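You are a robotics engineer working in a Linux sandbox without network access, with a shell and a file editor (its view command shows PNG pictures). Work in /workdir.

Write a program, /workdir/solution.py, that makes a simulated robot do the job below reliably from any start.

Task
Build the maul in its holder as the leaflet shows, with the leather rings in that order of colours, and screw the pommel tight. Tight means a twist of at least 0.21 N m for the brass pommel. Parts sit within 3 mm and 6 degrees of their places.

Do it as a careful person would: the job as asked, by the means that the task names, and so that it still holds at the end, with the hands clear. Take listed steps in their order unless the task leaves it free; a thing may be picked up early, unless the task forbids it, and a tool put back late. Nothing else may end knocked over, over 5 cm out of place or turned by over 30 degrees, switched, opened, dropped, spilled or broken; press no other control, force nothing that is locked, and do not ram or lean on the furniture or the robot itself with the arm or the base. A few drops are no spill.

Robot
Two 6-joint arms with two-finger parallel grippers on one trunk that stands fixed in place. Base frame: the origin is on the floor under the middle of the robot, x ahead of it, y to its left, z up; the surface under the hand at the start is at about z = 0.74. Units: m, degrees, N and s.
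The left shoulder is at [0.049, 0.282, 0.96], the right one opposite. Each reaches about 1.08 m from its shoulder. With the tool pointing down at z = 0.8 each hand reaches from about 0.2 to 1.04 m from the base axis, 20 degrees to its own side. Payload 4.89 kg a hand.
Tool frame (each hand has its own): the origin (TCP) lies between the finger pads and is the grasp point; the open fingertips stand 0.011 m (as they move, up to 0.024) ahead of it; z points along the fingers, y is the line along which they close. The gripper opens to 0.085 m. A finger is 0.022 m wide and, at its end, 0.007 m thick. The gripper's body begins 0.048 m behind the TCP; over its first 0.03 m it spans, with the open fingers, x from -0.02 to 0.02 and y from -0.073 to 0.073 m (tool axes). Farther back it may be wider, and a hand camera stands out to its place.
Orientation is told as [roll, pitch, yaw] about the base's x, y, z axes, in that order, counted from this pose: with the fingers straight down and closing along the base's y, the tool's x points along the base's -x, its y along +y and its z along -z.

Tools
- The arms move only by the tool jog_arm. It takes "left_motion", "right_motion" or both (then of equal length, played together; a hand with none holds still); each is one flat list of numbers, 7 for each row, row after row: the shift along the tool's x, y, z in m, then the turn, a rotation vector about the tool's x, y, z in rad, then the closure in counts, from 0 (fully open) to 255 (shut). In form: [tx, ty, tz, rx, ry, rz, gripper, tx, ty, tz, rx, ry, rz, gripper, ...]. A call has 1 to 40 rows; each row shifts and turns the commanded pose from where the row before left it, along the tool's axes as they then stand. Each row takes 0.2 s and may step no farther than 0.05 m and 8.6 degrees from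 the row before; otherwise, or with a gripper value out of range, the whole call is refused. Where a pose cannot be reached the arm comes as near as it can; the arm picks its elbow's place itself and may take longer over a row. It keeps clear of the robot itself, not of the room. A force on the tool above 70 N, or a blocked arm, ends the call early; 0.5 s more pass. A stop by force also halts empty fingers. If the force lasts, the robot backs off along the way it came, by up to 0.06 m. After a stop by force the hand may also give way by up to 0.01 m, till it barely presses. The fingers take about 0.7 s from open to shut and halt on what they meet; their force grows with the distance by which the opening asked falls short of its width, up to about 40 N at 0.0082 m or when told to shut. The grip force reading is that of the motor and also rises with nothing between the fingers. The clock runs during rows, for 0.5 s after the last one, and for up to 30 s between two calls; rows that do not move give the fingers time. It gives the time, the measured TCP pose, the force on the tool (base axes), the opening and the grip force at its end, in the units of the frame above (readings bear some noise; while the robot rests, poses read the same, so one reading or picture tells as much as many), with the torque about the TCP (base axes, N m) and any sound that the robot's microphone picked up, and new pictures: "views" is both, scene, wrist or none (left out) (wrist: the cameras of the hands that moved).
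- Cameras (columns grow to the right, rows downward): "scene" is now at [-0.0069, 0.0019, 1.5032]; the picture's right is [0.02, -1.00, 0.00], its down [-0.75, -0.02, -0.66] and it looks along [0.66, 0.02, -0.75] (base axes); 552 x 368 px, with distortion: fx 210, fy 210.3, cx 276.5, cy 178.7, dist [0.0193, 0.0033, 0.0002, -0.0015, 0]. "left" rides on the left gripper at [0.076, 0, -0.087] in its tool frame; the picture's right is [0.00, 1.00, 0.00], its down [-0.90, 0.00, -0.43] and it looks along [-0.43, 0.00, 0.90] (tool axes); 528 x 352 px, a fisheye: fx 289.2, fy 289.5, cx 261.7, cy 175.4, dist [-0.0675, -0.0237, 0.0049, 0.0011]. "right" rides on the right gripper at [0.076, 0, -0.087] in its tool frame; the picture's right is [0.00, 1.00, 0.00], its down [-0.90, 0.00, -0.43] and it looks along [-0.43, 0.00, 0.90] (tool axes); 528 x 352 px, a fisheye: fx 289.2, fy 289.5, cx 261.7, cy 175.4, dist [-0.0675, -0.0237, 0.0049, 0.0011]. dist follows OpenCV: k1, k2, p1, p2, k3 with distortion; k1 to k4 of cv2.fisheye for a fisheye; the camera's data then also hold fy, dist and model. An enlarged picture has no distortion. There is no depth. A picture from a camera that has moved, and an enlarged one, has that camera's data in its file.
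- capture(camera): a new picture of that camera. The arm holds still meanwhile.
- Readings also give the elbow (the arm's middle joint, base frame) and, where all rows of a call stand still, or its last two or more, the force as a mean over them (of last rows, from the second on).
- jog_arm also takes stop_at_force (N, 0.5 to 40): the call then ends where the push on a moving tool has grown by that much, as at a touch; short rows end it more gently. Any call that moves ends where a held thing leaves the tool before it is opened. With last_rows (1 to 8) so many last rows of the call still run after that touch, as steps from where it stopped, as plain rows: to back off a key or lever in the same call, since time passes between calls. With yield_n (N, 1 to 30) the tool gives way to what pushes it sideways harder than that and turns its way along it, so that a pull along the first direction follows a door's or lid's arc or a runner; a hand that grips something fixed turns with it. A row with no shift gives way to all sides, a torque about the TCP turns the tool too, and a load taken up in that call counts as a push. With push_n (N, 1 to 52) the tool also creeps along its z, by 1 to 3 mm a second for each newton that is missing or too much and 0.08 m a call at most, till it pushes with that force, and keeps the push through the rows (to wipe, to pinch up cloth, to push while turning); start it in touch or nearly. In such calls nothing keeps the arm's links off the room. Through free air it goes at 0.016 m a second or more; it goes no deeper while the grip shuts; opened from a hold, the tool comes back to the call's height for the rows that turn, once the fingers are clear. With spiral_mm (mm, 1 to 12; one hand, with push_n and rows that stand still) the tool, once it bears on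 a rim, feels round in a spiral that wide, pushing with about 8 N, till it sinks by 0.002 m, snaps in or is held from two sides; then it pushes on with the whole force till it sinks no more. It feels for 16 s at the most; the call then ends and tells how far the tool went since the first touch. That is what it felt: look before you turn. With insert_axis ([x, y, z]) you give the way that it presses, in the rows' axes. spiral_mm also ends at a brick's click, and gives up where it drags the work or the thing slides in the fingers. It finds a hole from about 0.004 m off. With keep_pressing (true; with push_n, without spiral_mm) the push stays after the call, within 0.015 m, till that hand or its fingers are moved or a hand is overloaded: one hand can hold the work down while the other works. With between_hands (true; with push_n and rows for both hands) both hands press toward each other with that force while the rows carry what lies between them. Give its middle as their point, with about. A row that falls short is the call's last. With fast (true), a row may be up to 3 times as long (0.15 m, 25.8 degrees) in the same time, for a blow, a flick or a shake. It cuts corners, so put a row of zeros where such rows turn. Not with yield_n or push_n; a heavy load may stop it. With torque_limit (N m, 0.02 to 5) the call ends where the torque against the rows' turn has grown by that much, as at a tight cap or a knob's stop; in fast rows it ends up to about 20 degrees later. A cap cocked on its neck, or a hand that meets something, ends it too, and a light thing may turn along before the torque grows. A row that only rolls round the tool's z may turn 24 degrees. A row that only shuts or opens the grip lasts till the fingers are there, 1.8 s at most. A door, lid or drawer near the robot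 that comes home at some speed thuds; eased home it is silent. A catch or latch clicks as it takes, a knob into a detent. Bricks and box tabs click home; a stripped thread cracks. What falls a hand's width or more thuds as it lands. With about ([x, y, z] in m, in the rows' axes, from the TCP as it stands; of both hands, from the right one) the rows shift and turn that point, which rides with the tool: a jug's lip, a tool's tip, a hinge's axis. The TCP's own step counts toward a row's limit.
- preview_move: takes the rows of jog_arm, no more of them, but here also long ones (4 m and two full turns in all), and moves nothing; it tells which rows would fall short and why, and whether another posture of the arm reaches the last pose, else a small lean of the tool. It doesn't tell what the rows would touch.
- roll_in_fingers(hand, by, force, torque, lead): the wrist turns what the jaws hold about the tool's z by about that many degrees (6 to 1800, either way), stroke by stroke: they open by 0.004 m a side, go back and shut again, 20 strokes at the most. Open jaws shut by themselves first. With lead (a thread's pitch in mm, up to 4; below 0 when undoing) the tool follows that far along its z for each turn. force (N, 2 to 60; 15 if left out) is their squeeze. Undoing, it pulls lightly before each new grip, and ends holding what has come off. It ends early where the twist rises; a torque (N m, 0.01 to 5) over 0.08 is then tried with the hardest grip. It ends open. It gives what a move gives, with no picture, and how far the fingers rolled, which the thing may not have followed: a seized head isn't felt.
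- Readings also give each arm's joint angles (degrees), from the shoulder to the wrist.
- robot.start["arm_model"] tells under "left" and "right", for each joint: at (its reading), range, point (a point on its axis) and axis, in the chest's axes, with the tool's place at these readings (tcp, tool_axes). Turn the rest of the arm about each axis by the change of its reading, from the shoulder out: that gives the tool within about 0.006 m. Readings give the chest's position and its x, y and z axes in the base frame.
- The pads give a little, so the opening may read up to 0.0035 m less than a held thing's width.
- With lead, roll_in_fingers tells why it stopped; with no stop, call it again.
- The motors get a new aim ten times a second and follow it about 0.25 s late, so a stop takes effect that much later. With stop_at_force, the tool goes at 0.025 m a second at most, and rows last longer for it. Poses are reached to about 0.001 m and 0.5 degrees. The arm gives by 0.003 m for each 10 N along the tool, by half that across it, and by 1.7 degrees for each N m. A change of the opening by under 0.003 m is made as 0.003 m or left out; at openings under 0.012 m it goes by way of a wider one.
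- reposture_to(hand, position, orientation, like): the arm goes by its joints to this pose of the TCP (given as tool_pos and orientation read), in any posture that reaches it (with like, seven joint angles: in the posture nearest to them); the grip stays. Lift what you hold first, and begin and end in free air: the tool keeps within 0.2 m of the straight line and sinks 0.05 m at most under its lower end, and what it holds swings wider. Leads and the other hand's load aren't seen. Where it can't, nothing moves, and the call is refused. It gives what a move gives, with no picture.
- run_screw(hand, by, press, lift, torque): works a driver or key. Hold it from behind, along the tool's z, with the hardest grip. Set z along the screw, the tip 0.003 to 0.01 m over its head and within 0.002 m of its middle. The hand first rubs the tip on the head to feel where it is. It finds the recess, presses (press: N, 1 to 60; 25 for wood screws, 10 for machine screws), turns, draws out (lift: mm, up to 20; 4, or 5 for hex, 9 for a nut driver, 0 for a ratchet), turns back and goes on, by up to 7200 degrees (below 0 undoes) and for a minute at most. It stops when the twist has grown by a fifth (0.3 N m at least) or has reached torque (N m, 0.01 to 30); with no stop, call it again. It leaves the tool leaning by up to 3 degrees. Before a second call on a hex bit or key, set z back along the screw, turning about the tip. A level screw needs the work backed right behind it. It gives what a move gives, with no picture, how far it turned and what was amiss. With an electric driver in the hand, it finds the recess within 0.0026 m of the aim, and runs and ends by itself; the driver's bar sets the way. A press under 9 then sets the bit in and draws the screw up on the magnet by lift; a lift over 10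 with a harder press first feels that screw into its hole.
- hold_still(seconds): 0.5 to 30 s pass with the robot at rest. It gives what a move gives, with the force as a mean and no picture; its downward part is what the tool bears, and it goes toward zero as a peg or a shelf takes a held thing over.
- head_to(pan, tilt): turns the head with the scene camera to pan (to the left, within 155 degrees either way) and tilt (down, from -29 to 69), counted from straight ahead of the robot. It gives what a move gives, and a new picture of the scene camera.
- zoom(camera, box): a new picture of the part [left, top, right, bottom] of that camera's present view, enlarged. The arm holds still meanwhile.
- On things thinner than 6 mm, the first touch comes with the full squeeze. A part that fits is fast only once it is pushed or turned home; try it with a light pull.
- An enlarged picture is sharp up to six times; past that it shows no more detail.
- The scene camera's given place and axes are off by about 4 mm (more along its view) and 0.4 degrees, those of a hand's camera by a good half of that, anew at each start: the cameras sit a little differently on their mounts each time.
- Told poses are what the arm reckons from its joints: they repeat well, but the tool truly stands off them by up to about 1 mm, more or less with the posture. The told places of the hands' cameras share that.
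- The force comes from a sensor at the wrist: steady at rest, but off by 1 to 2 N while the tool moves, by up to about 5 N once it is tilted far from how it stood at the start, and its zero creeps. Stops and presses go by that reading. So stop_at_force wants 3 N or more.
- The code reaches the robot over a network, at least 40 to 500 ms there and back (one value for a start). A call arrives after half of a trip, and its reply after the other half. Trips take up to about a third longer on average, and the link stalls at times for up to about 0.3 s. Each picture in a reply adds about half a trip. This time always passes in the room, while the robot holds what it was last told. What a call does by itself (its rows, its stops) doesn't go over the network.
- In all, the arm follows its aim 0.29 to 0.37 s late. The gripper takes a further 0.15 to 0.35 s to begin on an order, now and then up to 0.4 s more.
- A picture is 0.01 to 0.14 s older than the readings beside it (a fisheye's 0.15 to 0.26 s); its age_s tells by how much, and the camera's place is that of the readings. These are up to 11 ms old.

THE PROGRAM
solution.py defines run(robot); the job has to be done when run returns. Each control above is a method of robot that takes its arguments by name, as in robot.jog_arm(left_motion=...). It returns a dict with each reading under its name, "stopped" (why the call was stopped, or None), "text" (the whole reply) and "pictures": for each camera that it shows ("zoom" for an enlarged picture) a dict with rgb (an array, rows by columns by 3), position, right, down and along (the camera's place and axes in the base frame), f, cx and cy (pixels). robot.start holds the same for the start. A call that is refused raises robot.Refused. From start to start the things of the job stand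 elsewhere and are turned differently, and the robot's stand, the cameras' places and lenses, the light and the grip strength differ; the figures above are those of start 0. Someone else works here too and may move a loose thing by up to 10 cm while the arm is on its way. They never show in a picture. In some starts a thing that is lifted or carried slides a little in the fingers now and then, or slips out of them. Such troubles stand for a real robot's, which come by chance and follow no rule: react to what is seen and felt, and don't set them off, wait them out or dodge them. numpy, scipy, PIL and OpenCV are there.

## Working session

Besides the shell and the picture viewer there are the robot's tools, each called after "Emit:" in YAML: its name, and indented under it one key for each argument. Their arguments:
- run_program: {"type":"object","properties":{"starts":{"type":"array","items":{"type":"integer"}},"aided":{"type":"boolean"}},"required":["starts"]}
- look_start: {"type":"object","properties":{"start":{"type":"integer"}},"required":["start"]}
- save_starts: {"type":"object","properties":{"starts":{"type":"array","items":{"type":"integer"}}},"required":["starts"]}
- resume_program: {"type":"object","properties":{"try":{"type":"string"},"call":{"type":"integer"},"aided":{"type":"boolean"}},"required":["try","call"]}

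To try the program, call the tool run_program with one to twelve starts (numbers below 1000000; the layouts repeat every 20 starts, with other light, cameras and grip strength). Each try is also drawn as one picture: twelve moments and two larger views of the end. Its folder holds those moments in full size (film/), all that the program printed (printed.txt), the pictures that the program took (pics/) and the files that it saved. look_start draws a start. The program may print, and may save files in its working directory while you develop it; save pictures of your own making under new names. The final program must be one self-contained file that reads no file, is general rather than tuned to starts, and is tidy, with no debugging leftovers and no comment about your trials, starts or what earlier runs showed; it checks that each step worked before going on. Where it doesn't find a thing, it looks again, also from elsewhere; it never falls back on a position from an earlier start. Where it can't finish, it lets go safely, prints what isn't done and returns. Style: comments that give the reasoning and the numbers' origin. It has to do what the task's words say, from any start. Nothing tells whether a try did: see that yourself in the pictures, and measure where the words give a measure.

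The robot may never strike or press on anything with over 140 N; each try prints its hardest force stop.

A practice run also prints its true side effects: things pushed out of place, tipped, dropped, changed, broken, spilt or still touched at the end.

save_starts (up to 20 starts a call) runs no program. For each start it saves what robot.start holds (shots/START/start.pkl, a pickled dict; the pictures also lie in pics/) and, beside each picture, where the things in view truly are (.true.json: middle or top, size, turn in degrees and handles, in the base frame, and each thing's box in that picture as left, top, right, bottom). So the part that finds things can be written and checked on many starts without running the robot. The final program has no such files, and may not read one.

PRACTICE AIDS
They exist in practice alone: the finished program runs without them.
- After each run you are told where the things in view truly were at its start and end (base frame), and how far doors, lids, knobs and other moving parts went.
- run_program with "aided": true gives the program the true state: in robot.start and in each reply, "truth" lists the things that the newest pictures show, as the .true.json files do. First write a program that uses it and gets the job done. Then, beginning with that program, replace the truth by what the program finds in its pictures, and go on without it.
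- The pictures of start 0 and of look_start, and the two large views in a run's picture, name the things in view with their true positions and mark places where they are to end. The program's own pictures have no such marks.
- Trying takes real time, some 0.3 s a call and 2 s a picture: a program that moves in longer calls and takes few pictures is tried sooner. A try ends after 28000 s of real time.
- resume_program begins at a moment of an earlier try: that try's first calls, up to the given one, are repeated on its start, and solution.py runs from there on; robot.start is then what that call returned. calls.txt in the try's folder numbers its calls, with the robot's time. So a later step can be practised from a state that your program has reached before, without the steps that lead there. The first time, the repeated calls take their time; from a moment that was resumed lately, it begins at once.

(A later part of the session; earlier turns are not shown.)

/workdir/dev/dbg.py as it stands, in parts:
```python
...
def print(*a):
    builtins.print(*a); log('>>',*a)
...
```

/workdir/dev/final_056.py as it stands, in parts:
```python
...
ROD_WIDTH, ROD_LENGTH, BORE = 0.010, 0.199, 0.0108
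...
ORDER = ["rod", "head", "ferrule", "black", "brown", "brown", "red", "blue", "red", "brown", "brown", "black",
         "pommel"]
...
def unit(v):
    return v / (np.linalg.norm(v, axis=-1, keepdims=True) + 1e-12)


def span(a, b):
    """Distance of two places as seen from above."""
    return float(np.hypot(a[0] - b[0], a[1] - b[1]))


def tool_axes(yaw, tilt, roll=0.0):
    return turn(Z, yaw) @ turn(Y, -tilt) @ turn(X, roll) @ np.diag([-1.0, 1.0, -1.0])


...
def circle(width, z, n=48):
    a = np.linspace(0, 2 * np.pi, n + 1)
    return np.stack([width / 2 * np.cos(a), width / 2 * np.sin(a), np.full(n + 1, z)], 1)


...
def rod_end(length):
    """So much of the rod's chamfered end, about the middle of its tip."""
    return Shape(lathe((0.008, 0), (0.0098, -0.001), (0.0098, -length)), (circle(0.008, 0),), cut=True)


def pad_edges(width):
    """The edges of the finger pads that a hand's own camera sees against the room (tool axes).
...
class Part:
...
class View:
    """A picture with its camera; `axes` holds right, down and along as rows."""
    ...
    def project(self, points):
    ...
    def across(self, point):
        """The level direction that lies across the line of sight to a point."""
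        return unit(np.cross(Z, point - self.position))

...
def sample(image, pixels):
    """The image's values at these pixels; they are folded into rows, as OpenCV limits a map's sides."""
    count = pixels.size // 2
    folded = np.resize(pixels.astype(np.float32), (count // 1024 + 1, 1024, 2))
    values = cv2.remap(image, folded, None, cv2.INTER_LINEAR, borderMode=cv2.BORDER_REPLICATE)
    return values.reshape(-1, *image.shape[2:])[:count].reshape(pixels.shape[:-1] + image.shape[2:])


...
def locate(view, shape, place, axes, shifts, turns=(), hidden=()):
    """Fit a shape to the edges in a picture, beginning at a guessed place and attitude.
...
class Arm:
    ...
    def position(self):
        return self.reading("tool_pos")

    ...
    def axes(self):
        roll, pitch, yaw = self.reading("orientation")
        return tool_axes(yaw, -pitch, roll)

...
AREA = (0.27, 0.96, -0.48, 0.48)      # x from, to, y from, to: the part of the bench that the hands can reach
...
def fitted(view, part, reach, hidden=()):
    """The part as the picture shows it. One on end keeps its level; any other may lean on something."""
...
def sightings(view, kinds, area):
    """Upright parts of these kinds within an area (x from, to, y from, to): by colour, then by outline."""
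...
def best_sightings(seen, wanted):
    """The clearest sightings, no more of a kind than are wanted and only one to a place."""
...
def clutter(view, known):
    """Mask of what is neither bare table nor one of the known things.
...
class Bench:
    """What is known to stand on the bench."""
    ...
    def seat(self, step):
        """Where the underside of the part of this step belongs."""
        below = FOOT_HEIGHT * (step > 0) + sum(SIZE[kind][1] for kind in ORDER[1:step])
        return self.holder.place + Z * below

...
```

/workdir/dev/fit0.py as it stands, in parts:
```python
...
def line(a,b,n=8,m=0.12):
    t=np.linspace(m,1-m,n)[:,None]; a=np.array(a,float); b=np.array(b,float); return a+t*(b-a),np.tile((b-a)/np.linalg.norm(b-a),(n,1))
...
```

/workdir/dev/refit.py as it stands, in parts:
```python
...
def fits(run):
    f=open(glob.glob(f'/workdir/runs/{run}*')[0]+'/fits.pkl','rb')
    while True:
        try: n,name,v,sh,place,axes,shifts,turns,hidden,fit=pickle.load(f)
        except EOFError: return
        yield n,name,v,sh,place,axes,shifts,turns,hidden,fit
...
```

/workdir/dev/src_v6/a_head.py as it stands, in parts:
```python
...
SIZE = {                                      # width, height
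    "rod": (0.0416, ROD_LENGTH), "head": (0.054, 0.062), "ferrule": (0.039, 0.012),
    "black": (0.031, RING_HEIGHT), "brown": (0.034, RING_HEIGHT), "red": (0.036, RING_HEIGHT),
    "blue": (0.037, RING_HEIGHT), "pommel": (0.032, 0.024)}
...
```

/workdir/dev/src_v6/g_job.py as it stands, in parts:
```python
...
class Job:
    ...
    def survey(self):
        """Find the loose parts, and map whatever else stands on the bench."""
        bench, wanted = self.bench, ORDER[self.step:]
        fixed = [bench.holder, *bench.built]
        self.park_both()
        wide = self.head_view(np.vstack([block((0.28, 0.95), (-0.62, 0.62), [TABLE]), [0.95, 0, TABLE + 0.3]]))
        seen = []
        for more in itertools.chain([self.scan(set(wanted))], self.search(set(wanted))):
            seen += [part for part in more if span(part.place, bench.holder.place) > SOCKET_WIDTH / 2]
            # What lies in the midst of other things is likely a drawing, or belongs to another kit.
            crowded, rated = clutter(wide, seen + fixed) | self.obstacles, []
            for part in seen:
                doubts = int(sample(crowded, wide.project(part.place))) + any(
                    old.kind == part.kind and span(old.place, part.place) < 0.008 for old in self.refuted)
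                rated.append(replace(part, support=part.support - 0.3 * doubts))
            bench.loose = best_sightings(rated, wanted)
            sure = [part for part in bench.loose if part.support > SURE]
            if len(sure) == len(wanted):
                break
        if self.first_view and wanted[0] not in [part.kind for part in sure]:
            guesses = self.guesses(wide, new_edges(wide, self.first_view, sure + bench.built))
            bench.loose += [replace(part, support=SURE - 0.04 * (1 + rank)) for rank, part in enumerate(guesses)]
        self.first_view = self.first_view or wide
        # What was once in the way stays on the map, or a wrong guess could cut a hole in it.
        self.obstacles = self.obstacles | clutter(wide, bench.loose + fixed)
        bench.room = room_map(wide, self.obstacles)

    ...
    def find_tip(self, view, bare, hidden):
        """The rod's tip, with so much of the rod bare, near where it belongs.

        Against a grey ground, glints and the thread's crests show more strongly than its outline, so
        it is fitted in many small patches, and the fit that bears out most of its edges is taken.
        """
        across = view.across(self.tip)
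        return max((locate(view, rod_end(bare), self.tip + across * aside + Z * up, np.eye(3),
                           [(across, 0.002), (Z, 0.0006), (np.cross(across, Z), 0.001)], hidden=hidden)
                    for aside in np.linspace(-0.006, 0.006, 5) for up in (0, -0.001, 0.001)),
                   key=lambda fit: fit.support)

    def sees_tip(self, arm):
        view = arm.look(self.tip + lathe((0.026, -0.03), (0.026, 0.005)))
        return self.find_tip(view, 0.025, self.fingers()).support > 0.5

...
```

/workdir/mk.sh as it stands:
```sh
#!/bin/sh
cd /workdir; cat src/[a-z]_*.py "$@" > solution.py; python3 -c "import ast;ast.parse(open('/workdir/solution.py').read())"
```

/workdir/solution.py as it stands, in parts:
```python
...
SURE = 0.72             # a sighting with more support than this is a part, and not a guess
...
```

```bash
cd /workdir && ./mk.sh && cmp solution.py dev/final_056.py && echo clean
awk '/-- thread/{t=1;printf "\n%s: ",$3} /-- take|-- run_down/{t=0} t&&/fit/{ if($2!="other"){ if(m!="")printf " tip %s |",m; printf " %s %s",$2,$4; m=0} else if($4>m)m=$4 } /^#/&&t&&m!=""{printf " tip %s",m; m=""}' runs/057_start57/log.txt; echo
ls runs/056_start59/pics | grep png | tr '\n' ' '
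```

```text
clean

right:  head 0.92 tip 0.98 | head 0.88 tip 0.93 head 0.61
right:  tip 0 ferrule 0.99 tip 0.91 | ferrule 0.99 tip 0.88
left:  black 0.94 tip 0.93 | black 1.00 tip 0.91
left:  brown 0.97 tip 0.94 | brown 0.98 tip 0.90
left:  brown 0.97 tip 0.94 | brown 1.00 tip 0.87
right:  red 0.96 tip 0.89 | red 0.94 tip 0.94
left:  blue 1.00 tip 0.94 | blue 0.99 tip 0.90
right:  red 0.97 tip 0.91 | red 0.96 tip 0.89
left:  brown 0.96 tip 0.93 | brown 1.00 tip 0.89
right:  brown 0.96 tip 0.90 | brown 0.90 tip 0.93
right:  black 0.97 tip 0.92 | black 0.91 tip 0.82
left:  pommel 0.96 tip 0.93 | pommel 1.00 tip 0.99
000_left.png 000_right.png 000_scene.png 004_zoom.png 006_zoom.png 010_zoom.png 012_zoom.png 013_scene.png 014_zoom.png 015_zoom.png 018_zoom.png 020_zoom.png 021_zoom.png 022_zoom.png 026_zoom.png 029_zoom.png 032_zoom.png 035_zoom.png 040_zoom.png 041_zoom.png 044_zoom.png 047_zoom.png 055_zoom.png 056_zoom.png 062_zoom.png 064_zoom.png 070_zoom.png 071_zoom.png 076_zoom.png 079_zoom.png 081_zoom.png 088_zoom.png 089_zoom.png 094_zoom.png 097_zoom.png 101_zoom.png 102_zoom.png 108_zoom.png 110_zoom.png 115_zoom.png 116_zoom.png 121_zoom.png 123_zoom.png 128_zoom.png 129_zoom.png 134_zoom.png 136_zoom.png 142_zoom.png 143_zoom.png 149_zoom.png 151_zoom.png 157_zoom.png 158_zoom.png 164_zoom.png 166_zoom.png 172_zoom.png 173_zoom.png 178_zoom.png 180_zoom.png 188_zoom.png 189_zoom.png 190_zoom.png 192_zoom.png 195_zoom.png 199_zoom.png 202_zoom.png 205_zoom.png 208_zoom.png 213_zoom.png 214_zoom.png 219_zoom.png 221_zoom.png 225_zoom.png 226_zoom.png 232_zoom.png 233_zoom.png 234_zoom.png 236_zoom.png 239_zoom.png 243_zoom.png 246_zoom.png 249_zoom.png 252_zoom.png 257_zoom.png 258_zoom.png 260_zoom.png 282_zoom.png 413_zoom.png 
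```

```bash
cd /workdir && cat > /tmp/t57.py <<'E'
import sys,json,cv2,numpy as np
sys.path.insert(0,'/workdir/dev')
import final_056 as S
from final_056 import *
np.set_printoptions(precision=2,suppress=True,linewidth=200)
def load(f):
    d=json.load(open(f+'.json')); d['rgb']=cv2.imread(f+'.png')[...,::-1].copy(); return S.View(d)
tip=np.array([0.7,0.03,0.951])
for n,bare in (('161',0.025),('173',0.025),('198',0.0225),('197',0.0225)):
    v=load(f'/workdir/runs/056_start57/pics/{n}_zoom')
    ac=v.across(tip); dp=np.cross(ac,Z)
    print(n,v.position,unit(tip-v.position))
    for d in np.arange(-0.006,0.0061,0.001):
        f=max((locate(v,rod_end(bare),tip+ac*a+dp*d+Z*u,np.eye(3),[(ac,0.002),(Z,0.0006),(dp,0.001)]) for a in np.linspace(-0.006,0.006,5) for u in (0,-.001,.001)),key=lambda f:f.support)
        print('  %.0f:%.2f'%(d*1000,f.support),end='')
    print()
E
python3 /tmp/t57.py; grep -n "pads\|holder sup" runs/057_start57/log.txt | cut -c1-120; awk '/-- thread/{n++} n==11' runs/057_start57/log.txt | grep fit | tail -16 | cut -c1-130
```

```text
161 [ 0.65 -0.02  1.1 ] [ 0.32  0.32 -0.89]
  -6:0.59  -5:0.55  -4:0.58  -3:0.58  -2:0.81  -1:0.80  0:0.80  1:0.80  2:0.75  3:0.55  4:0.53  5:0.41  6:0.40
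173 [ 0.65 -0.02  1.1 ] [ 0.32  0.32 -0.89]
  -6:0.64  -5:0.60  -4:0.58  -3:0.58  -2:0.80  -1:0.79  0:0.85  1:0.80  2:0.81  3:0.79  4:0.47  5:0.47  6:0.45
198 [ 0.65 -0.02  1.1 ] [ 0.32  0.31 -0.89]
  -6:0.47  -5:0.41  -4:0.55  -3:0.56  -2:0.84  -1:0.84  0:0.83  1:0.81  2:0.81  3:0.47  4:0.47  5:0.44  6:0.46
197 [0.54 0.2  1.  ] [ 0.69 -0.69 -0.23]
  -6:0.91  -5:0.91  -4:0.92  -3:0.91  -2:0.91  -1:0.92  0:0.91  1:0.92  2:0.91  3:0.92  4:0.60  5:0.60  6:0.60
3:   fit001 pads sup 0.99 at [ 517.35  440.45 1121.03] d [-2.85  0.45  0.83] rot [ 0.04  0.   -0.05]
4:   fit002 pads sup 0.99 at [ 517.35  440.45 1121.03] d [ 0.17  0.47 -3.15] rot [ 0.04  0.   -0.05]
5:   fit003 pads sup 0.70 at [ 517.15  440.24 1115.9 ] d [-6.08  0.22 -0.32] rot [-0.91 -0.    1.2 ]
7:   fit004 pads sup 1.00 at [ 521.22  439.99 1119.  ] d [ 1.02 -0.01 -1.2 ] rot [ 0.06  0.   -0.08]
8:   fit005 pads sup 0.64 at [ 521.21  439.97 1126.92] d [3.98 0.   2.7 ] rot [ 0.05  0.   -0.07]
9:   fit006 pads sup 0.84 at [ 521.18  439.67 1115.93] d [-1.99 -0.37 -0.25] rot [-0.62 -0.01  0.84]
11:   fit007 pads sup 1.00 at [ 519.61  440.   1119.79] d [-0.59 -0.   -0.41] rot [ 0.05  0.   -0.07]
12:   fit008 pads sup 0.91 at [ 519.68  439.99 1120.45] d [ 2.45  0.03 -3.77] rot [-0.01 -0.    0.01]
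13:   fit009 pads sup 1.00 at [ 519.61  440.   1119.79] d [-3.56 -0.03  3.61] rot [ 0.05  0.   -0.07]
16:   fit010 pads sup 1.00 at [ 519.01 -442.29 1122.51] d [-0.69 -2.69  2.51] rot [ 0.1   0.   -0.14]
17:   fit011 pads sup 1.00 at [ 519.01 -442.29 1122.51] d [ 2.28 -2.66 -1.51] rot [ 0.1   0.   -0.14]
18:   fit012 pads sup 0.76 at [ 518.93 -441.93 1114.63] d [-3.74 -2.36 -1.36] rot [ 1.36  0.01 -1.84]
20:   fit013 pads sup 0.99 at [ 520.29 -439.64 1118.91] d [ 0.59 -0.04 -1.09] rot [ 0.1  -0.   -0.13]
21:   fit014 pads sup 0.67 at [ 520.26 -439.67 1126.72] d [ 3.56 -0.14  2.72] rot [ 0.07 -0.   -0.09]
22:   fit015 pads sup 0.68 at [ 520.18 -439.1  1113.93] d [-2.52  0.58 -2.07] rot [ 1.25 -0.03 -1.66]
24:   fit016 pads sup 0.99 at [ 519.68 -439.58 1120.09] d [-0.02  0.02  0.09] rot [ 0.11 -0.   -0.14]
25:   fit017 pads sup 0.99 at [ 519.68 -439.58 1120.09] d [ 2.98 -0.06 -3.91] rot [ 0.11 -0.   -0.14]
26:   fit018 pads sup 0.73 at [ 519.57 -439.24 1114.73] d [-3.13  0.44 -1.27] rot [ 1.12 -0.03 -1.49]
32:   fit019 holder sup 0.95 at [700.67  31.61 753.02] d [-5.44 -0.54  1.02] rot [0.   0.   0.06]
   fit402 other sup 0.17 at [705.85  25.45 949.96] d [ 0.99 -1.58 -0.04] rot [0. 0. 0.]
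   fit403 other sup 0.19 at [704.11  28.8  952.09] d [-0.74  1.77  0.09] rot [0. 0. 0.]
   fit404 other sup 0.46 at [699.75  29.77 955.73] d [-3.09  0.52  4.73] rot [0. 0. 0.]
   fit405 other sup 0.82 at [700.31  30.24 950.16] d [-2.52  0.99  0.16] rot [0. 0. 0.]
   fit406 other sup 0.45 at [699.75  29.76 955.81] d [-3.09  0.52  3.81] rot [0. 0. 0.]
   fit407 other sup 0.45 at [699.71  29.73 955.8 ] d [-1.1  -1.73  4.8 ] rot [0. 0. 0.]
   fit408 other sup 0.82 at [700.31  30.24 950.17] d [-0.5  -1.23  0.17] rot [0. 0. 0.]
   fit409 other sup 0.46 at [699.77  29.81 955.74] d [-1.05 -1.65  3.74] rot [0. 0. 0.]
   fit410 other sup 0.21 at [699.98  33.29 950.97] d [ 1.18 -0.39 -0.03] rot [0. 0. 0.]
   fit411 other sup 0.23 at [698.96  32.55 948.76] d [ 0.17 -1.13 -1.24] rot [0. 0. 0.]
   fit412 other sup 0.21 at [699.54  32.93 951.99] d [ 0.75 -0.75 -0.01] rot [0. 0. 0.]
   fit413 other sup 0.21 at [698.36  35.31 951.06] d [ 1.59 -0.59  0.06] rot [0. 0. 0.]
   fit414 other sup 0.12 at [697.3   34.23 949.89] d [ 0.52 -1.67 -0.11] rot [0. 0. 0.]
   fit415 other sup 0.17 at [697.63  35.35 952.02] d [ 0.86 -0.55  0.02] rot [0. 0. 0.]
   fit416 pommel sup 1.00 at [ 766.56 -119.97  743.28] d [-2.63  1.97  3.28] rot [0. 0. 0.]
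   fit417 pommel sup 0.91 at [ 766.64 -120.54  741.95] d [-0.85  0.34  1.95] rot [0. 0. 0.]
```

```bash
cd /workdir && cat > /tmp/t59b.py <<'E'
import sys,json,cv2,numpy as np
sys.path.insert(0,'/workdir/dev')
import final_056 as S
from final_056 import *
np.set_printoptions(precision=3,suppress=True,linewidth=200)
def load(n):
    f=f'/workdir/runs/056_start59/pics/{n}_zoom'
    d=json.load(open(f+'.json')); d['rgb']=cv2.imread(f+'.png')[...,::-1].copy(); return S.View(d)
holder=best_sightings(sightings(load('014'),{'holder'},(*AREA[:2],AREA[2],0.02)),['holder'])[0]
out=[]
for w,a,b,step in (('020','021','022',0),('188','189','190',10),('232','233','234',12)):
    wide=load(w); wanted=ORDER[step:]
    seen=sightings(load(a),set(wanted),(*AREA[:2],AREA[2],0.02))+sightings(load(b),set(wanted),(*AREA[:2],-0.02,AREA[3]))
    seen=[p for p in seen if span(p.place,holder.place)>0.036]
    print([(p.kind,p.place[:2],round(p.support,2)) for p in seen if p.kind=='pommel'])
    loose=best_sightings(seen,wanted)
    m=clutter(wide,loose+[holder])
    im=wide.rgb[...,::-1].copy(); im[m>0]=im[m>0]*0.6+np.array([0,0,100]); out.append(im)
cv2.imwrite('/tmp/a.png',np.vstack([cv2.resize(o,None,fx=1.6,fy=1.6) for o in out]))
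E
python3 /tmp/t59b.py
```

```text
[('pommel', array([ 0.867, -0.149]), 1.0), ('pommel', array([ 0.385, -0.099]), 1.0), ('pommel', array([0.703, 0.312]), 0.78)]
[('pommel', array([ 0.867, -0.149]), 1.0), ('pommel', array([ 0.384, -0.099]), 0.99), ('pommel', array([0.704, 0.312]), 0.76)]
[('pommel', array([ 0.867, -0.149]), 1.0), ('pommel', array([ 0.385, -0.099]), 0.98), ('pommel', array([0.703, 0.312]), 0.79), ('pommel', array([0.703, 0.423]), 0.69)]
```

View /tmp/a.png

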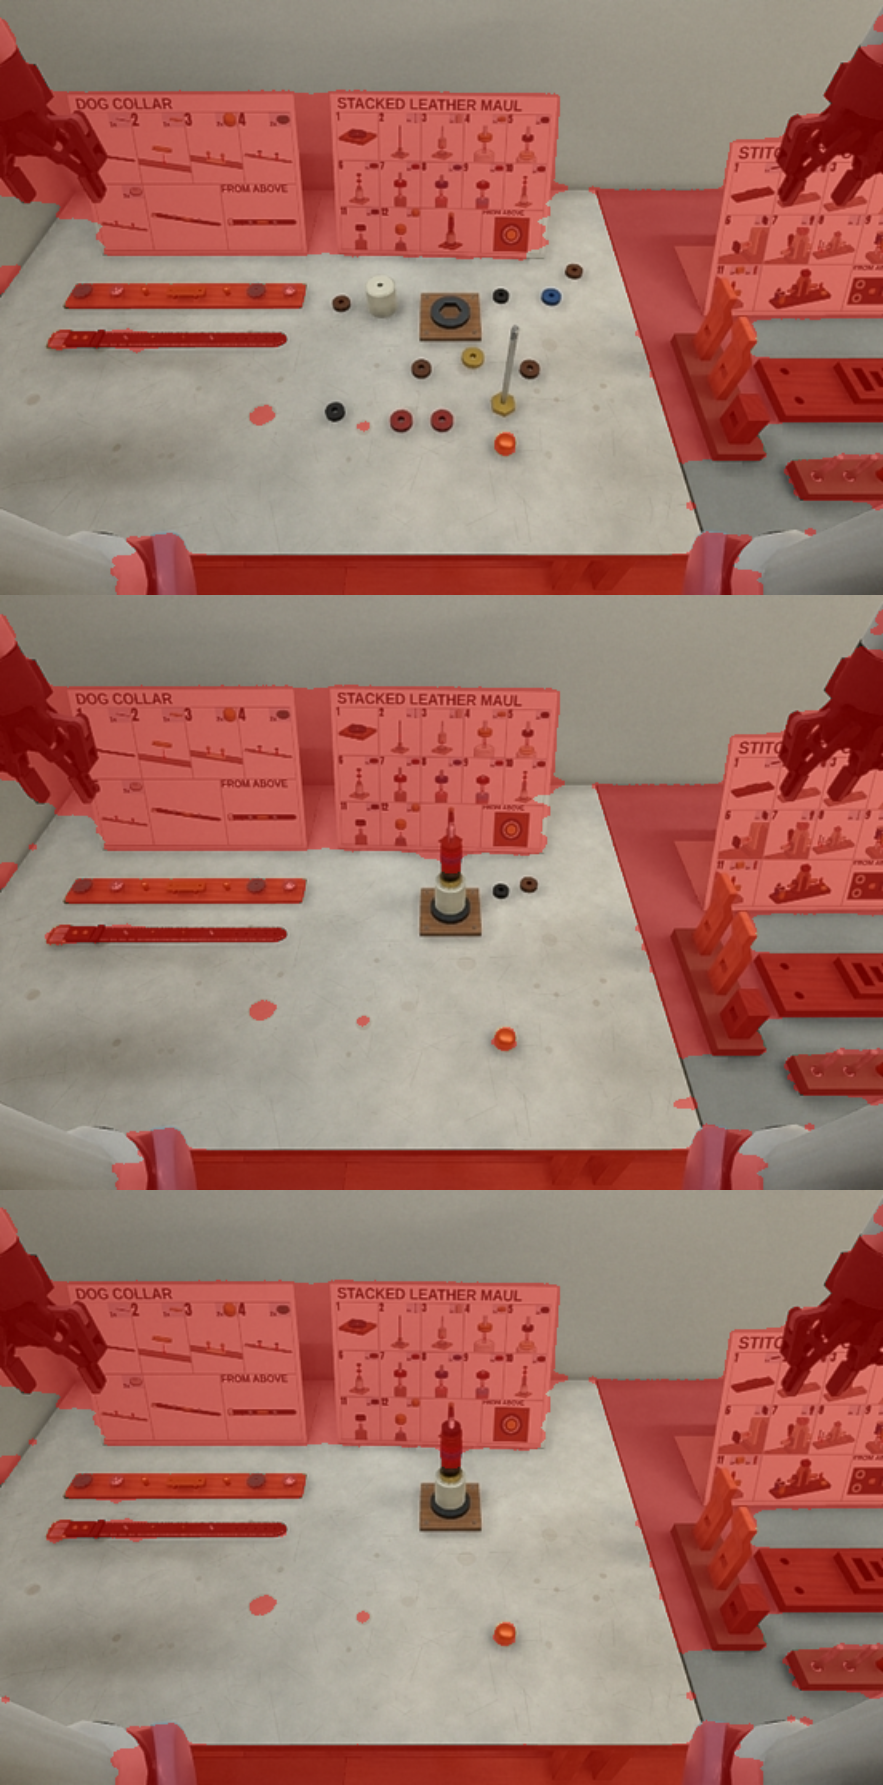

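```bash
cd /workdir && cat > /tmp/t59c.py <<'E'
import sys,json,cv2,numpy as np
sys.path.insert(0,'/workdir/dev')
import final_056 as S
from final_056 import *
np.set_printoptions(precision=3,suppress=True,linewidth=200)
def load(n,drift=0):
    f=f'/workdir/runs/056_start59/pics/{n}_zoom'
    d=json.load(open(f+'.json')); d['rgb']=cv2.imread(f+'.png')[...,::-1].copy(); v=S.View(d); v.position=v.position+drift; return v
holder=best_sightings(sightings(load('014'),{'holder'},(*AREA[:2],AREA[2],0.02)),['holder'])[0]
dr=np.array([0.65,-0.02,0.752])-holder.place; holder.place=holder.place+dr
wide=load('020',dr); wanted=ORDER
seen=sightings(load('021',dr),set(wanted),(*AREA[:2],AREA[2],0.02))+sightings(load('022',dr),set(wanted),(*AREA[:2],-0.02,AREA[3]))
seen=[p for p in seen if span(p.place,holder.place)>0.036]
cr=clutter(wide,seen+[holder])
for p in seen: print(p.kind,p.place[:2],round(p.support,2),int(sample(cr,wide.project(p.place))),sample(cr.astype(np.float32),wide.project(p.place+circle(0.08,0.01))).mean().round(2))
E
python3 /tmp/t59c.py
ls runs/057_start57/pics | grep png | head -14 | tr '\n' ' '; ls runs/056_start57/pics | grep png | head -14| tr '\n' ' '; echo; ls runs/056_start57/pics | grep png | tail -26 | tr '\n' ' '
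python3 - <<'E'
import pickle,numpy as np,json
np.set_printoptions(precision=4,suppress=True,linewidth=200)
f=open('/workdir/runs/057_start57/fits.pkl','rb')
while 1:
    r=pickle.load(f)
    if r[0]==408: break
print(r[2]['position'],r[2]['axes'],r[2]['focal'],r[2]['centre'])
print(json.load(open('/workdir/runs/056_start57/pics/198_zoom.json')))
E
```

```text
black [ 0.7   -0.116] 0.89 0 0.0
black [ 0.881 -0.151] 0.69 1 1.0
blue [ 0.699 -0.211] 0.94 0 0.0
red [ 0.433 -0.005] 0.87 0 0.0
brown [ 0.767 -0.265] 0.93 0 0.0
brown [ 0.532 -0.153] 0.81 0 0.0
pommel [ 0.873 -0.15 ] 1.0 1 1.0
pommel [ 0.39 -0.1 ] 1.0 0 0.0
ferrule [ 0.556 -0.058] 0.96 0 0.0
ferrule [ 0.464 -0.103] 0.92 0 0.0
ferrule [ 0.877 -0.151] 0.75 1 1.0
ferrule [ 0.877 -0.151] 0.73 1 1.0
rod [ 0.463 -0.103] 0.97 0 0.0
black [0.448 0.166] 0.83 0 0.0
red [ 0.433 -0.005] 0.86 0 0.0
red [0.432 0.059] 0.89 0 0.0
brown [0.681 0.183] 0.89 0 0.0
brown [0.532 0.03 ] 0.84 0 0.0
brown [0.592 0.286] 0.68 0 0.12
pommel [0.709 0.311] 0.78 1 0.66
pommel [0.709 0.422] 0.76 1 0.66
head [0.673 0.105] 0.97 0 0.0
000_left.png 000_right.png 000_scene.png 003_zoom.png 006_zoom.png 009_zoom.png 013_zoom.png 015_zoom.png 018_zoom.png 019_scene.png 020_zoom.png 021_zoom.png 024_zoom.png 026_zoom.png 000_left.png 000_right.png 000_scene.png 004_zoom.png 006_zoom.png 009_zoom.png 013_zoom.png 015_zoom.png 018_zoom.png 019_scene.png 020_zoom.png 021_zoom.png 024_zoom.png 026_zoom.png 
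198_zoom.png 203_zoom.png 205_zoom.png 208_zoom.png 209_zoom.png 210_zoom.png 212_zoom.png 215_zoom.png 220_zoom.png 221_zoom.png 226_zoom.png 228_zoom.png 232_zoom.png 233_zoom.png 238_zoom.png 240_zoom.png 243_zoom.png 244_zoom.png 245_zoom.png 247_zoom.png 250_zoom.png 255_zoom.png 256_zoom.png 258_zoom.png 284_zoom.png 350_zoom.png [ 0.6444 -0.02    1.0992] [[-0.7097  0.7044 -0.0051]
 [ 0.6345  0.6424  0.4299]
 [ 0.3061  0.3019 -0.9029]] [1076.7 1076.7] [264.6  92. ]
{'position': [0.646, -0.0223, 1.1002], 'right': [-0.7081, 0.7061, 0.0022], 'down': [0.6383, 0.6387, 0.4297], 'along': [0.302, 0.3056, -0.903], 'f': 1083.2, 'cx': 266.7, 'cy': 88.8, 'age_s': 0.256}
```

```bash
cd /workdir && cat > /tmp/t57b.py <<'E'
import sys,json,cv2,numpy as np
sys.path.insert(0,'/workdir/dev')
import final_056 as S
from final_056 import *
np.set_printoptions(precision=2,suppress=True,linewidth=200)
def load(s,n,err=np.zeros(3),drift=0):
    f=f'/workdir/runs/056_start{s}/pics/{n}_zoom'
    d=json.load(open(f+'.json')); d['rgb']=cv2.imread(f+'.png')[...,::-1].copy(); v=S.View(d); v.position=v.position+err@v.axes+drift; return v
def cal(s,side,ns):
    pos=np.array([0.52,0.44*side,1.12]); ax=tool_axes(0,0); es=[]
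    for n,w in zip(ns,(0.03,0.055,0.04)):
        v=load(s,n); sight=unit(pos+ax[:,2]*0.015-v.position); lv=ax[:,1]
        f=max((locate(v,pad_edges(w),pos+sight*d,ax,[(lv,0.008),(np.cross(sight,lv),0.008),(sight,0.008)],[(sight,0.3)]) for d in (0,-.005,.005)),key=lambda f:f.support)
        es.append(v.axes@(pos-f.place)); print('cal',side,n,round(f.support,2),es[-1]*1000)
    return np.mean(es[-2:],0)
if __name__=='__main__':
    el=cal(57,1,('004','006','009')); er=cal(57,-1,('013','015','018'))
    h=fitted(load(57,'024',el),Part('holder',np.array([0.7,0.03,0.752]),np.eye(3)),0.028); print(h.place*1000,h.support)
    tip=h.place+Z*ROD_LENGTH
    for n,bare in (('198',0.0225),('221',0.0225),('233',0.0115),('256',0.0115)):
        v=load(57,n); v=load(57,n,er if v.position[1]<0.03 else el)
        ac=v.across(tip); dp=np.cross(ac,Z)
        print(n,v.position,unit(tip-v.position))
        for d in np.arange(-0.006,0.0061,0.001):
            f=max((locate(v,rod_end(bare),tip+ac*a+dp*d+Z*u,np.eye(3),[(ac,0.002),(Z,0.0006),(dp,0.001)]) for a in np.linspace(-0.006,0.006,5) for u in (0,-.001,.001)),key=lambda f:f.support)
            print('  %.0f:%.2f(%.1f)'%(d*1000,f.support,(f.place-tip)@ac*1000),end='')
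        print()
E
python3 /tmp/t57b.py
cat > /tmp/t59d.py <<'E'
import sys; sys.path.insert(0,'/tmp')
from t57b import *
el=cal(59,1,('004','006'))
g=best_sightings(sightings(load(59,'014'),{'holder'},(*AREA[:2],AREA[2],0.02))+sightings(load(59,'015'),{'holder'},(*AREA[:2],-0.02,AREA[3])),['holder'])[0]
h=fitted(load(59,'018',el),g,0.028); dr=h.place-g.place; print(h.place*1000,dr*1000)
obst=False; b=Bench(); b.holder=h; out=[]
for w,a,c,step in (('020','021','022',0),('188','189','190',10),('232','233','234',12)):
    wide=load(59,w,drift=dr); wanted=ORDER[step:]
    fixed=[h]+[Part(ORDER[k],b.seat(k),np.eye(3)) for k in range(step)]
    seen=sightings(load(59,a,drift=dr),set(wanted),(*AREA[:2],AREA[2],0.02))+sightings(load(59,c,drift=dr),set(wanted),(*AREA[:2],-0.02,AREA[3]))
    seen=[p for p in seen if span(p.place,h.place)>0.036]
    cr=clutter(wide,seen+fixed)|obst
    rated=[replace(p,support=p.support-0.3*int(sample(cr,wide.project(p.place)))) for p in seen]
    print([(p.kind,p.place[:2],round(p.support,2)) for p in rated if p.kind=='pommel' or step])
    obst=obst|clutter(wide,best_sightings(rated,wanted)+fixed)
    im=wide.rgb[...,::-1].copy(); im[cr>0]=im[cr>0]*0.6+np.array([0,0,100]); out.append(im[60:340,230:420])
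cv2.imwrite('/tmp/a.png',np.hstack([cv2.resize(o,None,fx=2.5,fy=2.5) for o in out]))
E
python3 /tmp/t59d.py
```

```text
cal 1 004 1.0 [-0.36  2.18  3.3 ]
cal 1 006 1.0 [-0.45  1.83  2.43]
cal 1 009 1.0 [-0.45  2.47  2.2 ]
cal -1 013 1.0 [ 2.78 -0.35  2.03]
cal -1 015 0.99 [ 2.82 -0.36  1.53]
cal -1 018 0.99 [ 2.79 -0.35  1.72]
[701.09  30.82 752.  ] 0.96
198 [ 0.64 -0.02  1.1 ] [ 0.34  0.31 -0.89]
  -6:0.56(0.6)  -5:0.56(0.6)  -4:0.84(0.6)  -3:0.84(0.6)  -2:0.85(0.6)  -1:0.81(0.6)  0:0.81(0.5)  1:0.46(0.6)  2:0.46(0.6)  3:0.47(0.6)  4:0.47(0.4)  5:0.46(0.2)  6:0.36(1.2)
221 [ 0.64 -0.02  1.1 ] [ 0.34  0.31 -0.89]
  -6:0.54(0.5)  -5:0.52(0.5)  -4:0.83(0.5)  -3:0.86(0.5)  -2:0.78(0.5)  -1:0.80(0.5)  0:0.80(0.4)  1:0.44(0.5)  2:0.44(0.5)  3:0.46(0.5)  4:0.42(0.4)  5:0.40(0.0)  6:0.41(-0.1)
233 [ 0.65 -0.02  1.1 ] [ 0.33  0.31 -0.89]
  -6:0.39(-0.1)  -5:0.46(0.3)  -4:0.73(0.3)  -3:0.74(0.3)  -2:0.73(0.3)  -1:0.73(0.3)  0:0.70(0.3)  1:0.36(0.2)  2:0.35(0.3)  3:0.26(-4.7)  4:0.17(0.2)  5:0.17(-2.6)  6:0.16(-2.8)
256 [0.65 0.08 1.1 ] [ 0.32 -0.31 -0.89]
  -6:0.39(-0.1)  -5:0.38(-0.2)  -4:0.37(-0.5)  -3:0.67(-0.5)  -2:0.65(-0.5)  -1:0.64(-0.5)  0:0.61(-0.5)  1:0.61(-0.5)  2:0.61(-0.5)  3:0.61(-0.5)  4:0.46(-0.5)  5:0.14(-0.6)  6:0.14(-0.4)
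cal 1 004 1.0 [1.76 0.44 1.16]
cal 1 006 0.99 [1.79 0.44 0.22]
[650.76 -20.87 752.  ] [ 6.17 -1.85  0.  ]
[('pommel', array([ 0.87, -0.15]), 1.0), ('pommel', array([ 0.39, -0.1 ]), 1.0), ('pommel', array([0.71, 0.31]), 0.49), ('pommel', array([0.71, 0.42]), 0.39)]
[('brown', array([ 0.72, -0.17]), 0.9), ('black', array([ 0.7 , -0.12]), 0.89), ('black', array([ 0.88, -0.15]), 0.39), ('black', array([ 0.87, -0.15]), 0.37), ('pommel', array([ 0.87, -0.15]), 0.7), ('pommel', array([ 0.39, -0.1 ]), 0.7), ('brown', array([0.59, 0.28]), 0.39), ('pommel', array([0.71, 0.31]), 0.47), ('pommel', array([0.71, 0.42]), 0.42)]
[('pommel', array([ 0.87, -0.15]), 0.7), ('pommel', array([ 0.39, -0.1 ]), 0.68), ('pommel', array([0.71, 0.31]), 0.49), ('pommel', array([0.71, 0.42]), 0.37)]
```

View /tmp/a.png

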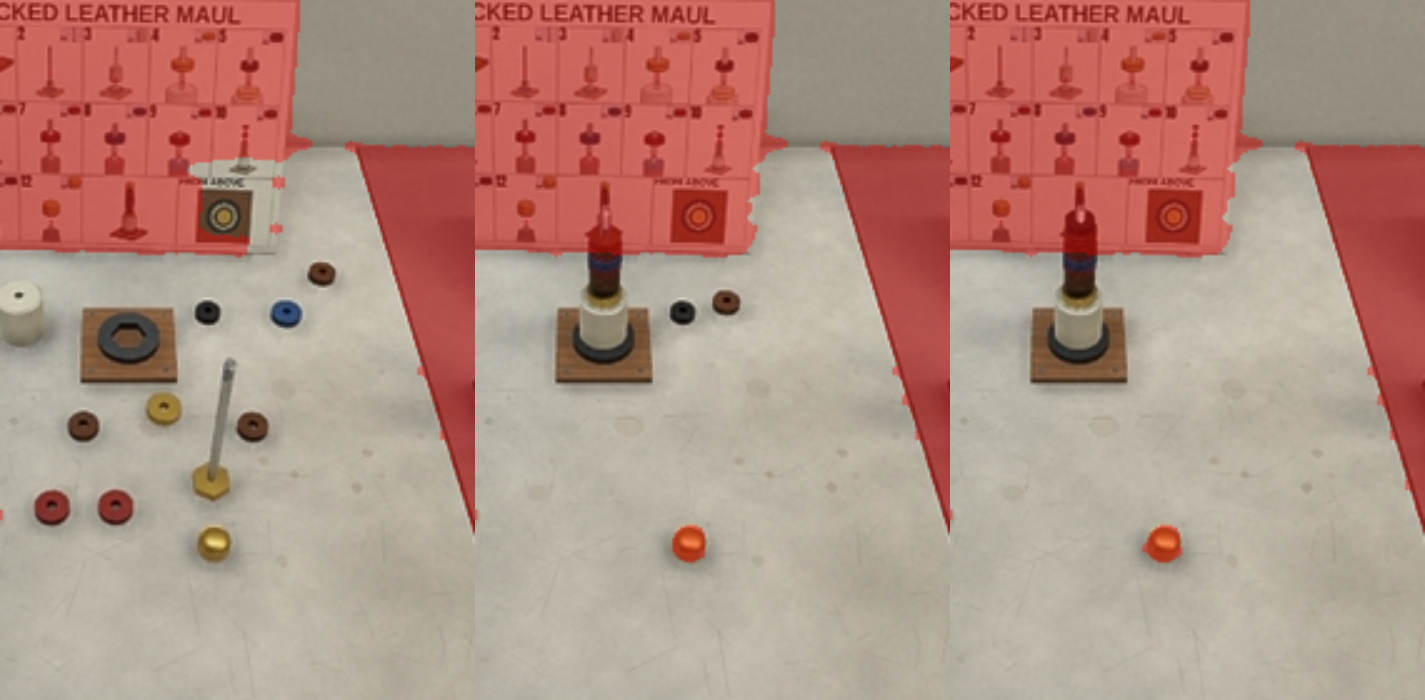

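```bash
cd /workdir && python3 - <<'E'
p='src/g_job.py'; s=open(p).read()
old=s[s.index('        across = view.across(self.tip)\n        return max((locate(view, rod_end'):s.index('    def sees_tip')]
new='''        across, sight = view.across(self.tip), unit(self.tip - view.position)
        # Its height is known to 1 mm and its place to 4 mm, which counts for more the steeper the view.
        upward = np.cross(across, sight) * sight[2] * 0.0045
        return max((locate(view, rod_end(bare), self.tip + across * aside + upward * share, np.eye(3),
                           [(across, 0.002), (Z, 0.0006), (np.cross(across, Z), 0.001)], hidden=hidden)
                    for aside in np.linspace(-0.006, 0.006, 5) for share in (0, -0.5, 0.5, -1, 1)),
                   key=lambda fit: fit.support)

'''
s=s.replace(old,new)
old='''            crowded, rated = clutter(wide, seen + fixed) | self.obstacles, []
'''
new='''            apart = best_sightings(seen, [part.kind for part in seen])
            crowded, rated = clutter(wide, apart + fixed) | self.obstacles, []
'''
assert old in s
s=s.replace(old,new)
open(p,'w').write(s)
E
./mk.sh; cat > /tmp/tsv.py <<'E'
import sys,json,cv2,glob,os,numpy as np
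sys.path.insert(0,'/workdir')
from solution import *
def load(f,drift=0):
    d=json.load(open(f[:-4]+'.json')); d['rgb']=cv2.imread(f)[...,::-1].copy(); v=View(d); v.position=v.position+drift; return v
rng=np.random.default_rng(0); bad=[0,0]; n=0
for r in sorted(glob.glob('/workdir/runs/0[345][5926]_start*')):
    if os.path.basename(r)[:3] not in sys.argv[1:]: continue
    fs=sorted(glob.glob(r+'/pics/*.png')); k=[i for i,f in enumerate(fs) if 'scene' in f][1]
    z=fs[k+1:]; hz=[f for f in z[:9] if json.load(open(f[:-4]+'.json'))['position'][2]>1.4]
    g=best_sightings(sightings(load(hz[0]),{'holder'},(*AREA[:2],AREA[2],0.02))+sightings(load(hz[1]),{'holder'},(*AREA[:2],-0.02,AREA[3])),['holder'])[0]
    true=np.array([round(g.place[0]/.05)*.05,round((g.place[1]-.03)/.05)*.05+.03,.752]); line=[]
    for rep in range(3):
        dr=true-g.place+np.append(rng.uniform(-.002,.002,2),0)
        if r.endswith('59') and rep==0: dr=np.array([.00617,-.00185,0])
        h=replace(g,place=g.place+dr); wide=load(hz[2],dr)
        seen=sightings(load(hz[3],dr),set(ORDER),(*AREA[:2],AREA[2],0.02))+sightings(load(hz[4],dr),set(ORDER),(*AREA[:2],-0.02,AREA[3]))
        seen=[p for p in seen if span(p.place,h.place)>0.036]; res=[]
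        for cut in (seen,best_sightings(seen,[p.kind for p in seen])):
            cr=clutter(wide,cut+[h])
            rated=[replace(p,support=p.support-0.3*int(sample(cr,wide.project(p.place)))) for p in seen]
            loose=best_sightings(rated,ORDER)
            rivals=[p for p in rated if p.support>SURE and all(span(p.place,q.place)>0.025 for q in loose)]
            res.append((sum(p.support>SURE for p in loose),[(p.kind,*p.place[:2].round(2).tolist(),round(float(p.support),2)) for p in rivals]))
        if any(x!=(13,[]) for x in res): line.append(res)
    print(os.path.basename(r),line or 'ok',flush=True)
E
(OMP_NUM_THREADS=1 timeout 560 python3 /tmp/tsv.py 056 035 > /tmp/o1.txt 2>&1 &) ; OMP_NUM_THREADS=1 timeout 560 python3 /tmp/tsv.py 042 039 > /tmp/o2.txt 2>&1; sleep 8; cat /tmp/o1.txt /tmp/o2.txt | cut -c1-420
```

```text
Traceback (most recent call last):
  File "/tmp/tsv.py", line 9, in <module>
    fs=sorted(glob.glob(r+'/pics/*.png')); k=[i for i,f in enumerate(fs) if 'scene' in f][1]
                                             ~~~~~~~~~~~~~~~~~~~~~~~~~~~~~~~~~~~~~~~~~~~~^^^
IndexError: list index out of range
Traceback (most recent call last):
  File "/tmp/tsv.py", line 9, in <module>
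    fs=sorted(glob.glob(r+'/pics/*.png')); k=[i for i,f in enumerate(fs) if 'scene' in f][1]
                                             ~~~~~~~~~~~~~~~~~~~~~~~~~~~~~~~~~~~~~~~~~~~~^^^
IndexError: list index out of range
```

```bash
cd /workdir && for r in 035_start20 039_start30 042_start40 056_start50; do echo $r $(ls runs/$r/pics 2>/dev/null | wc -l); done
sed -i "s/    fs=sorted(glob.glob(r+'\/pics\/\*.png')); k=/    fs=sorted(glob.glob(r+'\/pics\/*.png'))\n    if len(fs)<12: continue\n    k=/" /tmp/tsv.py
OMP_NUM_THREADS=1 timeout 560 python3 /tmp/tsv.py 056 035 > /tmp/o1.txt 2>&1 & OMP_NUM_THREADS=1 timeout 560 python3 /tmp/tsv.py 042 039 > /tmp/o2.txt 2>&1; wait; cat /tmp/o1.txt /tmp/o2.txt | cut -c1-420
```

```text
035_start20 0
039_start30 0
042_start40 0
056_start50 186
056_start50 [[(13, [('ferrule', 0.84, -0.12, 0.82), ('ferrule', 0.84, -0.12, 0.82), ('pommel', 0.84, -0.11, 0.91)]), (13, [('ferrule', 0.84, -0.12, 0.82), ('ferrule', 0.84, -0.12, 0.82), ('pommel', 0.84, -0.11, 0.91)])], [(13, [('ferrule', 0.84, -0.12, 0.82), ('ferrule', 0.84, -0.12, 0.82), ('pommel', 0.84, -0.11, 0.86)]), (13, [('ferrule', 0.84, -0.12, 0.82), ('ferrule', 0.84, -0.12, 0.82), ('pommel', 0.84, -0.11, 0
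056_start51 [[(13, [('pommel', 0.71, 0.41, 0.73)]), (13, [('pommel', 0.71, 0.41, 0.73)])], [(13, [('pommel', 0.71, 0.41, 0.73)]), (13, [('pommel', 0.71, 0.41, 0.73)])], [(13, [('pommel', 0.71, 0.41, 0.73)]), (13, [('pommel', 0.71, 0.41, 0.73)])]]
056_start52 [[(13, [('pommel', 0.66, 0.42, 0.74)]), (13, [('pommel', 0.66, 0.42, 0.74)])], [(13, [('pommel', 0.66, 0.42, 0.73)]), (13, [('pommel', 0.66, 0.42, 0.73)])], [(13, [('pommel', 0.66, 0.42, 0.73)]), (13, [('pommel', 0.66, 0.42, 0.73)])]]
056_start53 [[(13, [('pommel', 0.71, 0.42, 0.79)]), (13, [('pommel', 0.71, 0.42, 0.79)])], [(13, [('pommel', 0.71, 0.42, 0.78)]), (13, [('pommel', 0.71, 0.42, 0.78)])], [(13, [('pommel', 0.71, 0.42, 0.79)]), (13, [('pommel', 0.71, 0.42, 0.79)])]]
056_start54 [[(13, [('pommel', 0.66, 0.42, 0.73)]), (13, [('pommel', 0.66, 0.42, 0.73)])], [(13, [('pommel', 0.66, 0.42, 0.74)]), (13, [('pommel', 0.66, 0.42, 0.74)])]]
056_start55 ok
056_start56 [[(13, [('pommel', 0.71, 0.37, 0.73)]), (13, [('pommel', 0.71, 0.37, 0.73)])], [(13, [('pommel', 0.72, 0.37, 0.73)]), (13, [('pommel', 0.72, 0.37, 0.73)])], [(13, [('pommel', 0.71, 0.37, 0.74)]), (13, [('pommel', 0.71, 0.37, 0.74)])]]
056_start57 [[(13, [('pommel', 0.76, 0.37, 0.77)]), (13, [('pommel', 0.76, 0.37, 0.77)])], [(13, [('pommel', 0.76, 0.37, 0.78)]), (13, [('pommel', 0.76, 0.37, 0.78)])], [(13, [('pommel', 0.76, 0.37, 0.77)]), (13, [('pommel', 0.76, 0.37, 0.77)])]]
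056_start58 [[(13, [('brown', 0.67, -0.01, 0.73), ('pommel', 0.76, 0.36, 0.79), ('brown', 0.66, 0.03, 0.73)]), (13, [('brown', 0.67, -0.01, 0.73), ('pommel', 0.76, 0.36, 0.79), ('brown', 0.66, 0.03, 0.73)])], [(13, [('pommel', 0.76, 0.36, 0.8), ('brown', 0.66, 0.03, 0.73)]), (13, [('pommel', 0.76, 0.36, 0.8), ('brown', 0.66, 0.03, 0.73)])], [(13, [('pommel', 0.66, -0.48, 0.72), ('brown', 0.67, -0.01, 0.73), ('pommel'
056_start59 [[(13, [('pommel', 0.39, -0.1, 1.0)]), (13, [])]]
```

```bash
cd /workdir && python3 - <<'E'
s=open('/tmp/tsv.py').read()
s=s.replace("glob.glob('/workdir/runs/0[345][5926]_start*')","glob.glob('/workdir/runs/0*_start*')").replace("for rep in range(3)","for rep in range(1)")
a=s.index("        for cut in (seen"); 
s=s[:a]+'''        apart=best_sightings(seen,[p.kind for p in seen]); cr=clutter(wide,apart+[h]).astype(np.float32)
        for p in apart:
            at=int(sample(cr,wide.project(p.place))); sh=float(sample(cr,wide.project(p.middle+circle(SIZE[p.kind][0]+0.05,0))).mean())
            if (not at and sh>0.04) or (at and sh<0.4): line.append('%s(%.2f,%.2f) s%.2f at%d sh%.2f'%(p.kind,*(p.place-h.place)[:2],p.support,at,sh))
    print(os.path.basename(r),' | '.join(line),flush=True)
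'''
open('/tmp/tsv2.py','w').write(s)
E
OMP_NUM_THREADS=1 timeout 560 python3 /tmp/tsv2.py 056 055 053 043 > /tmp/o1.txt 2>&1 & OMP_NUM_THREADS=1 timeout 560 python3 /tmp/tsv2.py 054 050 049 052 > /tmp/o2.txt 2>&1; wait; cat /tmp/o1.txt /tmp/o2.txt | cut -c1-260
```

```text
053_start45 ferrule(0.12,-0.19) s0.93 at0 sh0.07 | pommel(-0.08,-0.51) s0.66 at0 sh0.66
053_start9 
055_start10 pommel(-0.08,-0.49) s0.72 at0 sh0.61
055_start13 pommel(0.06,0.33) s0.70 at0 sh0.30
055_start7 blue(-0.09,-0.30) s0.95 at0 sh0.12
056_start50 pommel(0.24,-0.19) s0.86 at0 sh0.42 | head(0.01,0.21) s0.82 at0 sh0.05 | pommel(-0.08,-0.49) s0.66 at0 sh0.66
056_start51 pommel(0.14,-0.07) s0.97 at0 sh0.30 | black(-0.18,-0.30) s0.80 at0 sh0.07 | pommel(0.06,0.33) s0.73 at0 sh0.29 | pommel(-0.06,-0.49) s0.68 at0 sh0.59
056_start52 pommel(0.12,0.05) s1.00 at0 sh0.06 | pommel(0.06,0.29) s0.73 at0 sh0.29
056_start53 
056_start54 rod(0.13,-0.02) s0.86 at0 sh0.17 | head(0.11,0.14) s0.99 at0 sh0.05 | brown(-0.06,-0.32) s0.89 at0 sh0.14 | pommel(0.06,0.29) s0.73 at0 sh0.28
056_start55 head(0.16,0.23) s0.88 at0 sh0.10 | pommel(0.06,0.29) s0.69 at0 sh0.05 | pommel(0.06,0.33) s0.68 at0 sh0.40
056_start56 pommel(0.06,0.34) s0.74 at0 sh0.28
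056_start57 brown(0.13,0.09) s0.93 at0 sh0.06
056_start58 pommel(0.06,0.33) s0.79 at0 sh0.27 | pommel(-0.04,-0.51) s0.72 at0 sh0.43
056_start59 brown(-0.06,0.31) s0.67 at0 sh0.12
049_start12 pommel(0.12,0.05) s1.00 at0 sh0.05 | pommel(0.06,0.32) s0.67 at0 sh0.31
049_start17 brown(0.13,0.08) s0.94 at0 sh0.06
049_start21 pommel(0.06,0.34) s0.71 at0 sh0.26
049_start3 pommel(0.14,-0.11) s0.74 at0 sh0.18 | pommel(0.06,0.29) s0.67 at0 sh0.25
049_start45 
049_start8 pommel(0.06,0.34) s0.70 at0 sh0.39 | pommel(0.06,0.29) s0.68 at0 sh0.06
050_start11 pommel(0.14,-0.07) s1.00 at0 sh0.29 | black(-0.19,-0.30) s0.87 at0 sh0.08 | pommel(0.06,0.34) s0.68 at0 sh0.29 | head(0.17,0.17) s0.66 at0 sh0.22
050_start14 head(0.12,0.14) s0.94 at0 sh0.07 | brown(-0.06,-0.32) s0.84 at0 sh0.12 | pommel(0.06,0.30) s0.72 at0 sh0.30
050_start3 pommel(0.14,-0.11) s0.73 at0 sh0.17 | pommel(0.06,0.29) s0.68 at0 sh0.25
050_start6 pommel(0.06,0.33) s0.73 at0 sh0.32
052_start10 head(0.01,0.21) s0.73 at0 sh0.04 | pommel(-0.08,-0.50) s0.68 at0 sh0.67
052_start47 blue(-0.09,-0.30) s0.96 at0 sh0.14 | pommel(0.06,0.33) s0.76 at0 sh0.27 | brown(-0.06,0.31) s0.67 at0 sh0.11
052_start5 pommel(0.06,0.33) s0.69 at0 sh0.40 | pommel(0.06,0.29) s0.68 at0 sh0.06
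054_start10 pommel(-0.08,-0.49) s0.69 at0 sh0.66
054_start13 pommel(0.06,0.33) s0.73 at0 sh0.28
054_start18 pommel(0.06,0.34) s0.78 at0 sh0.28
054_start2 pommel(0.06,0.33) s0.70 at0 sh0.29 | pommel(-0.07,-0.50) s0.68 at0 sh0.63
054_start47 blue(-0.09,-0.30) s0.95 at0 sh0.13 | brown(-0.06,0.31) s0.70 at0 sh0.12
054_start5 pommel(0.06,0.33) s0.73 at0 sh0.32
```

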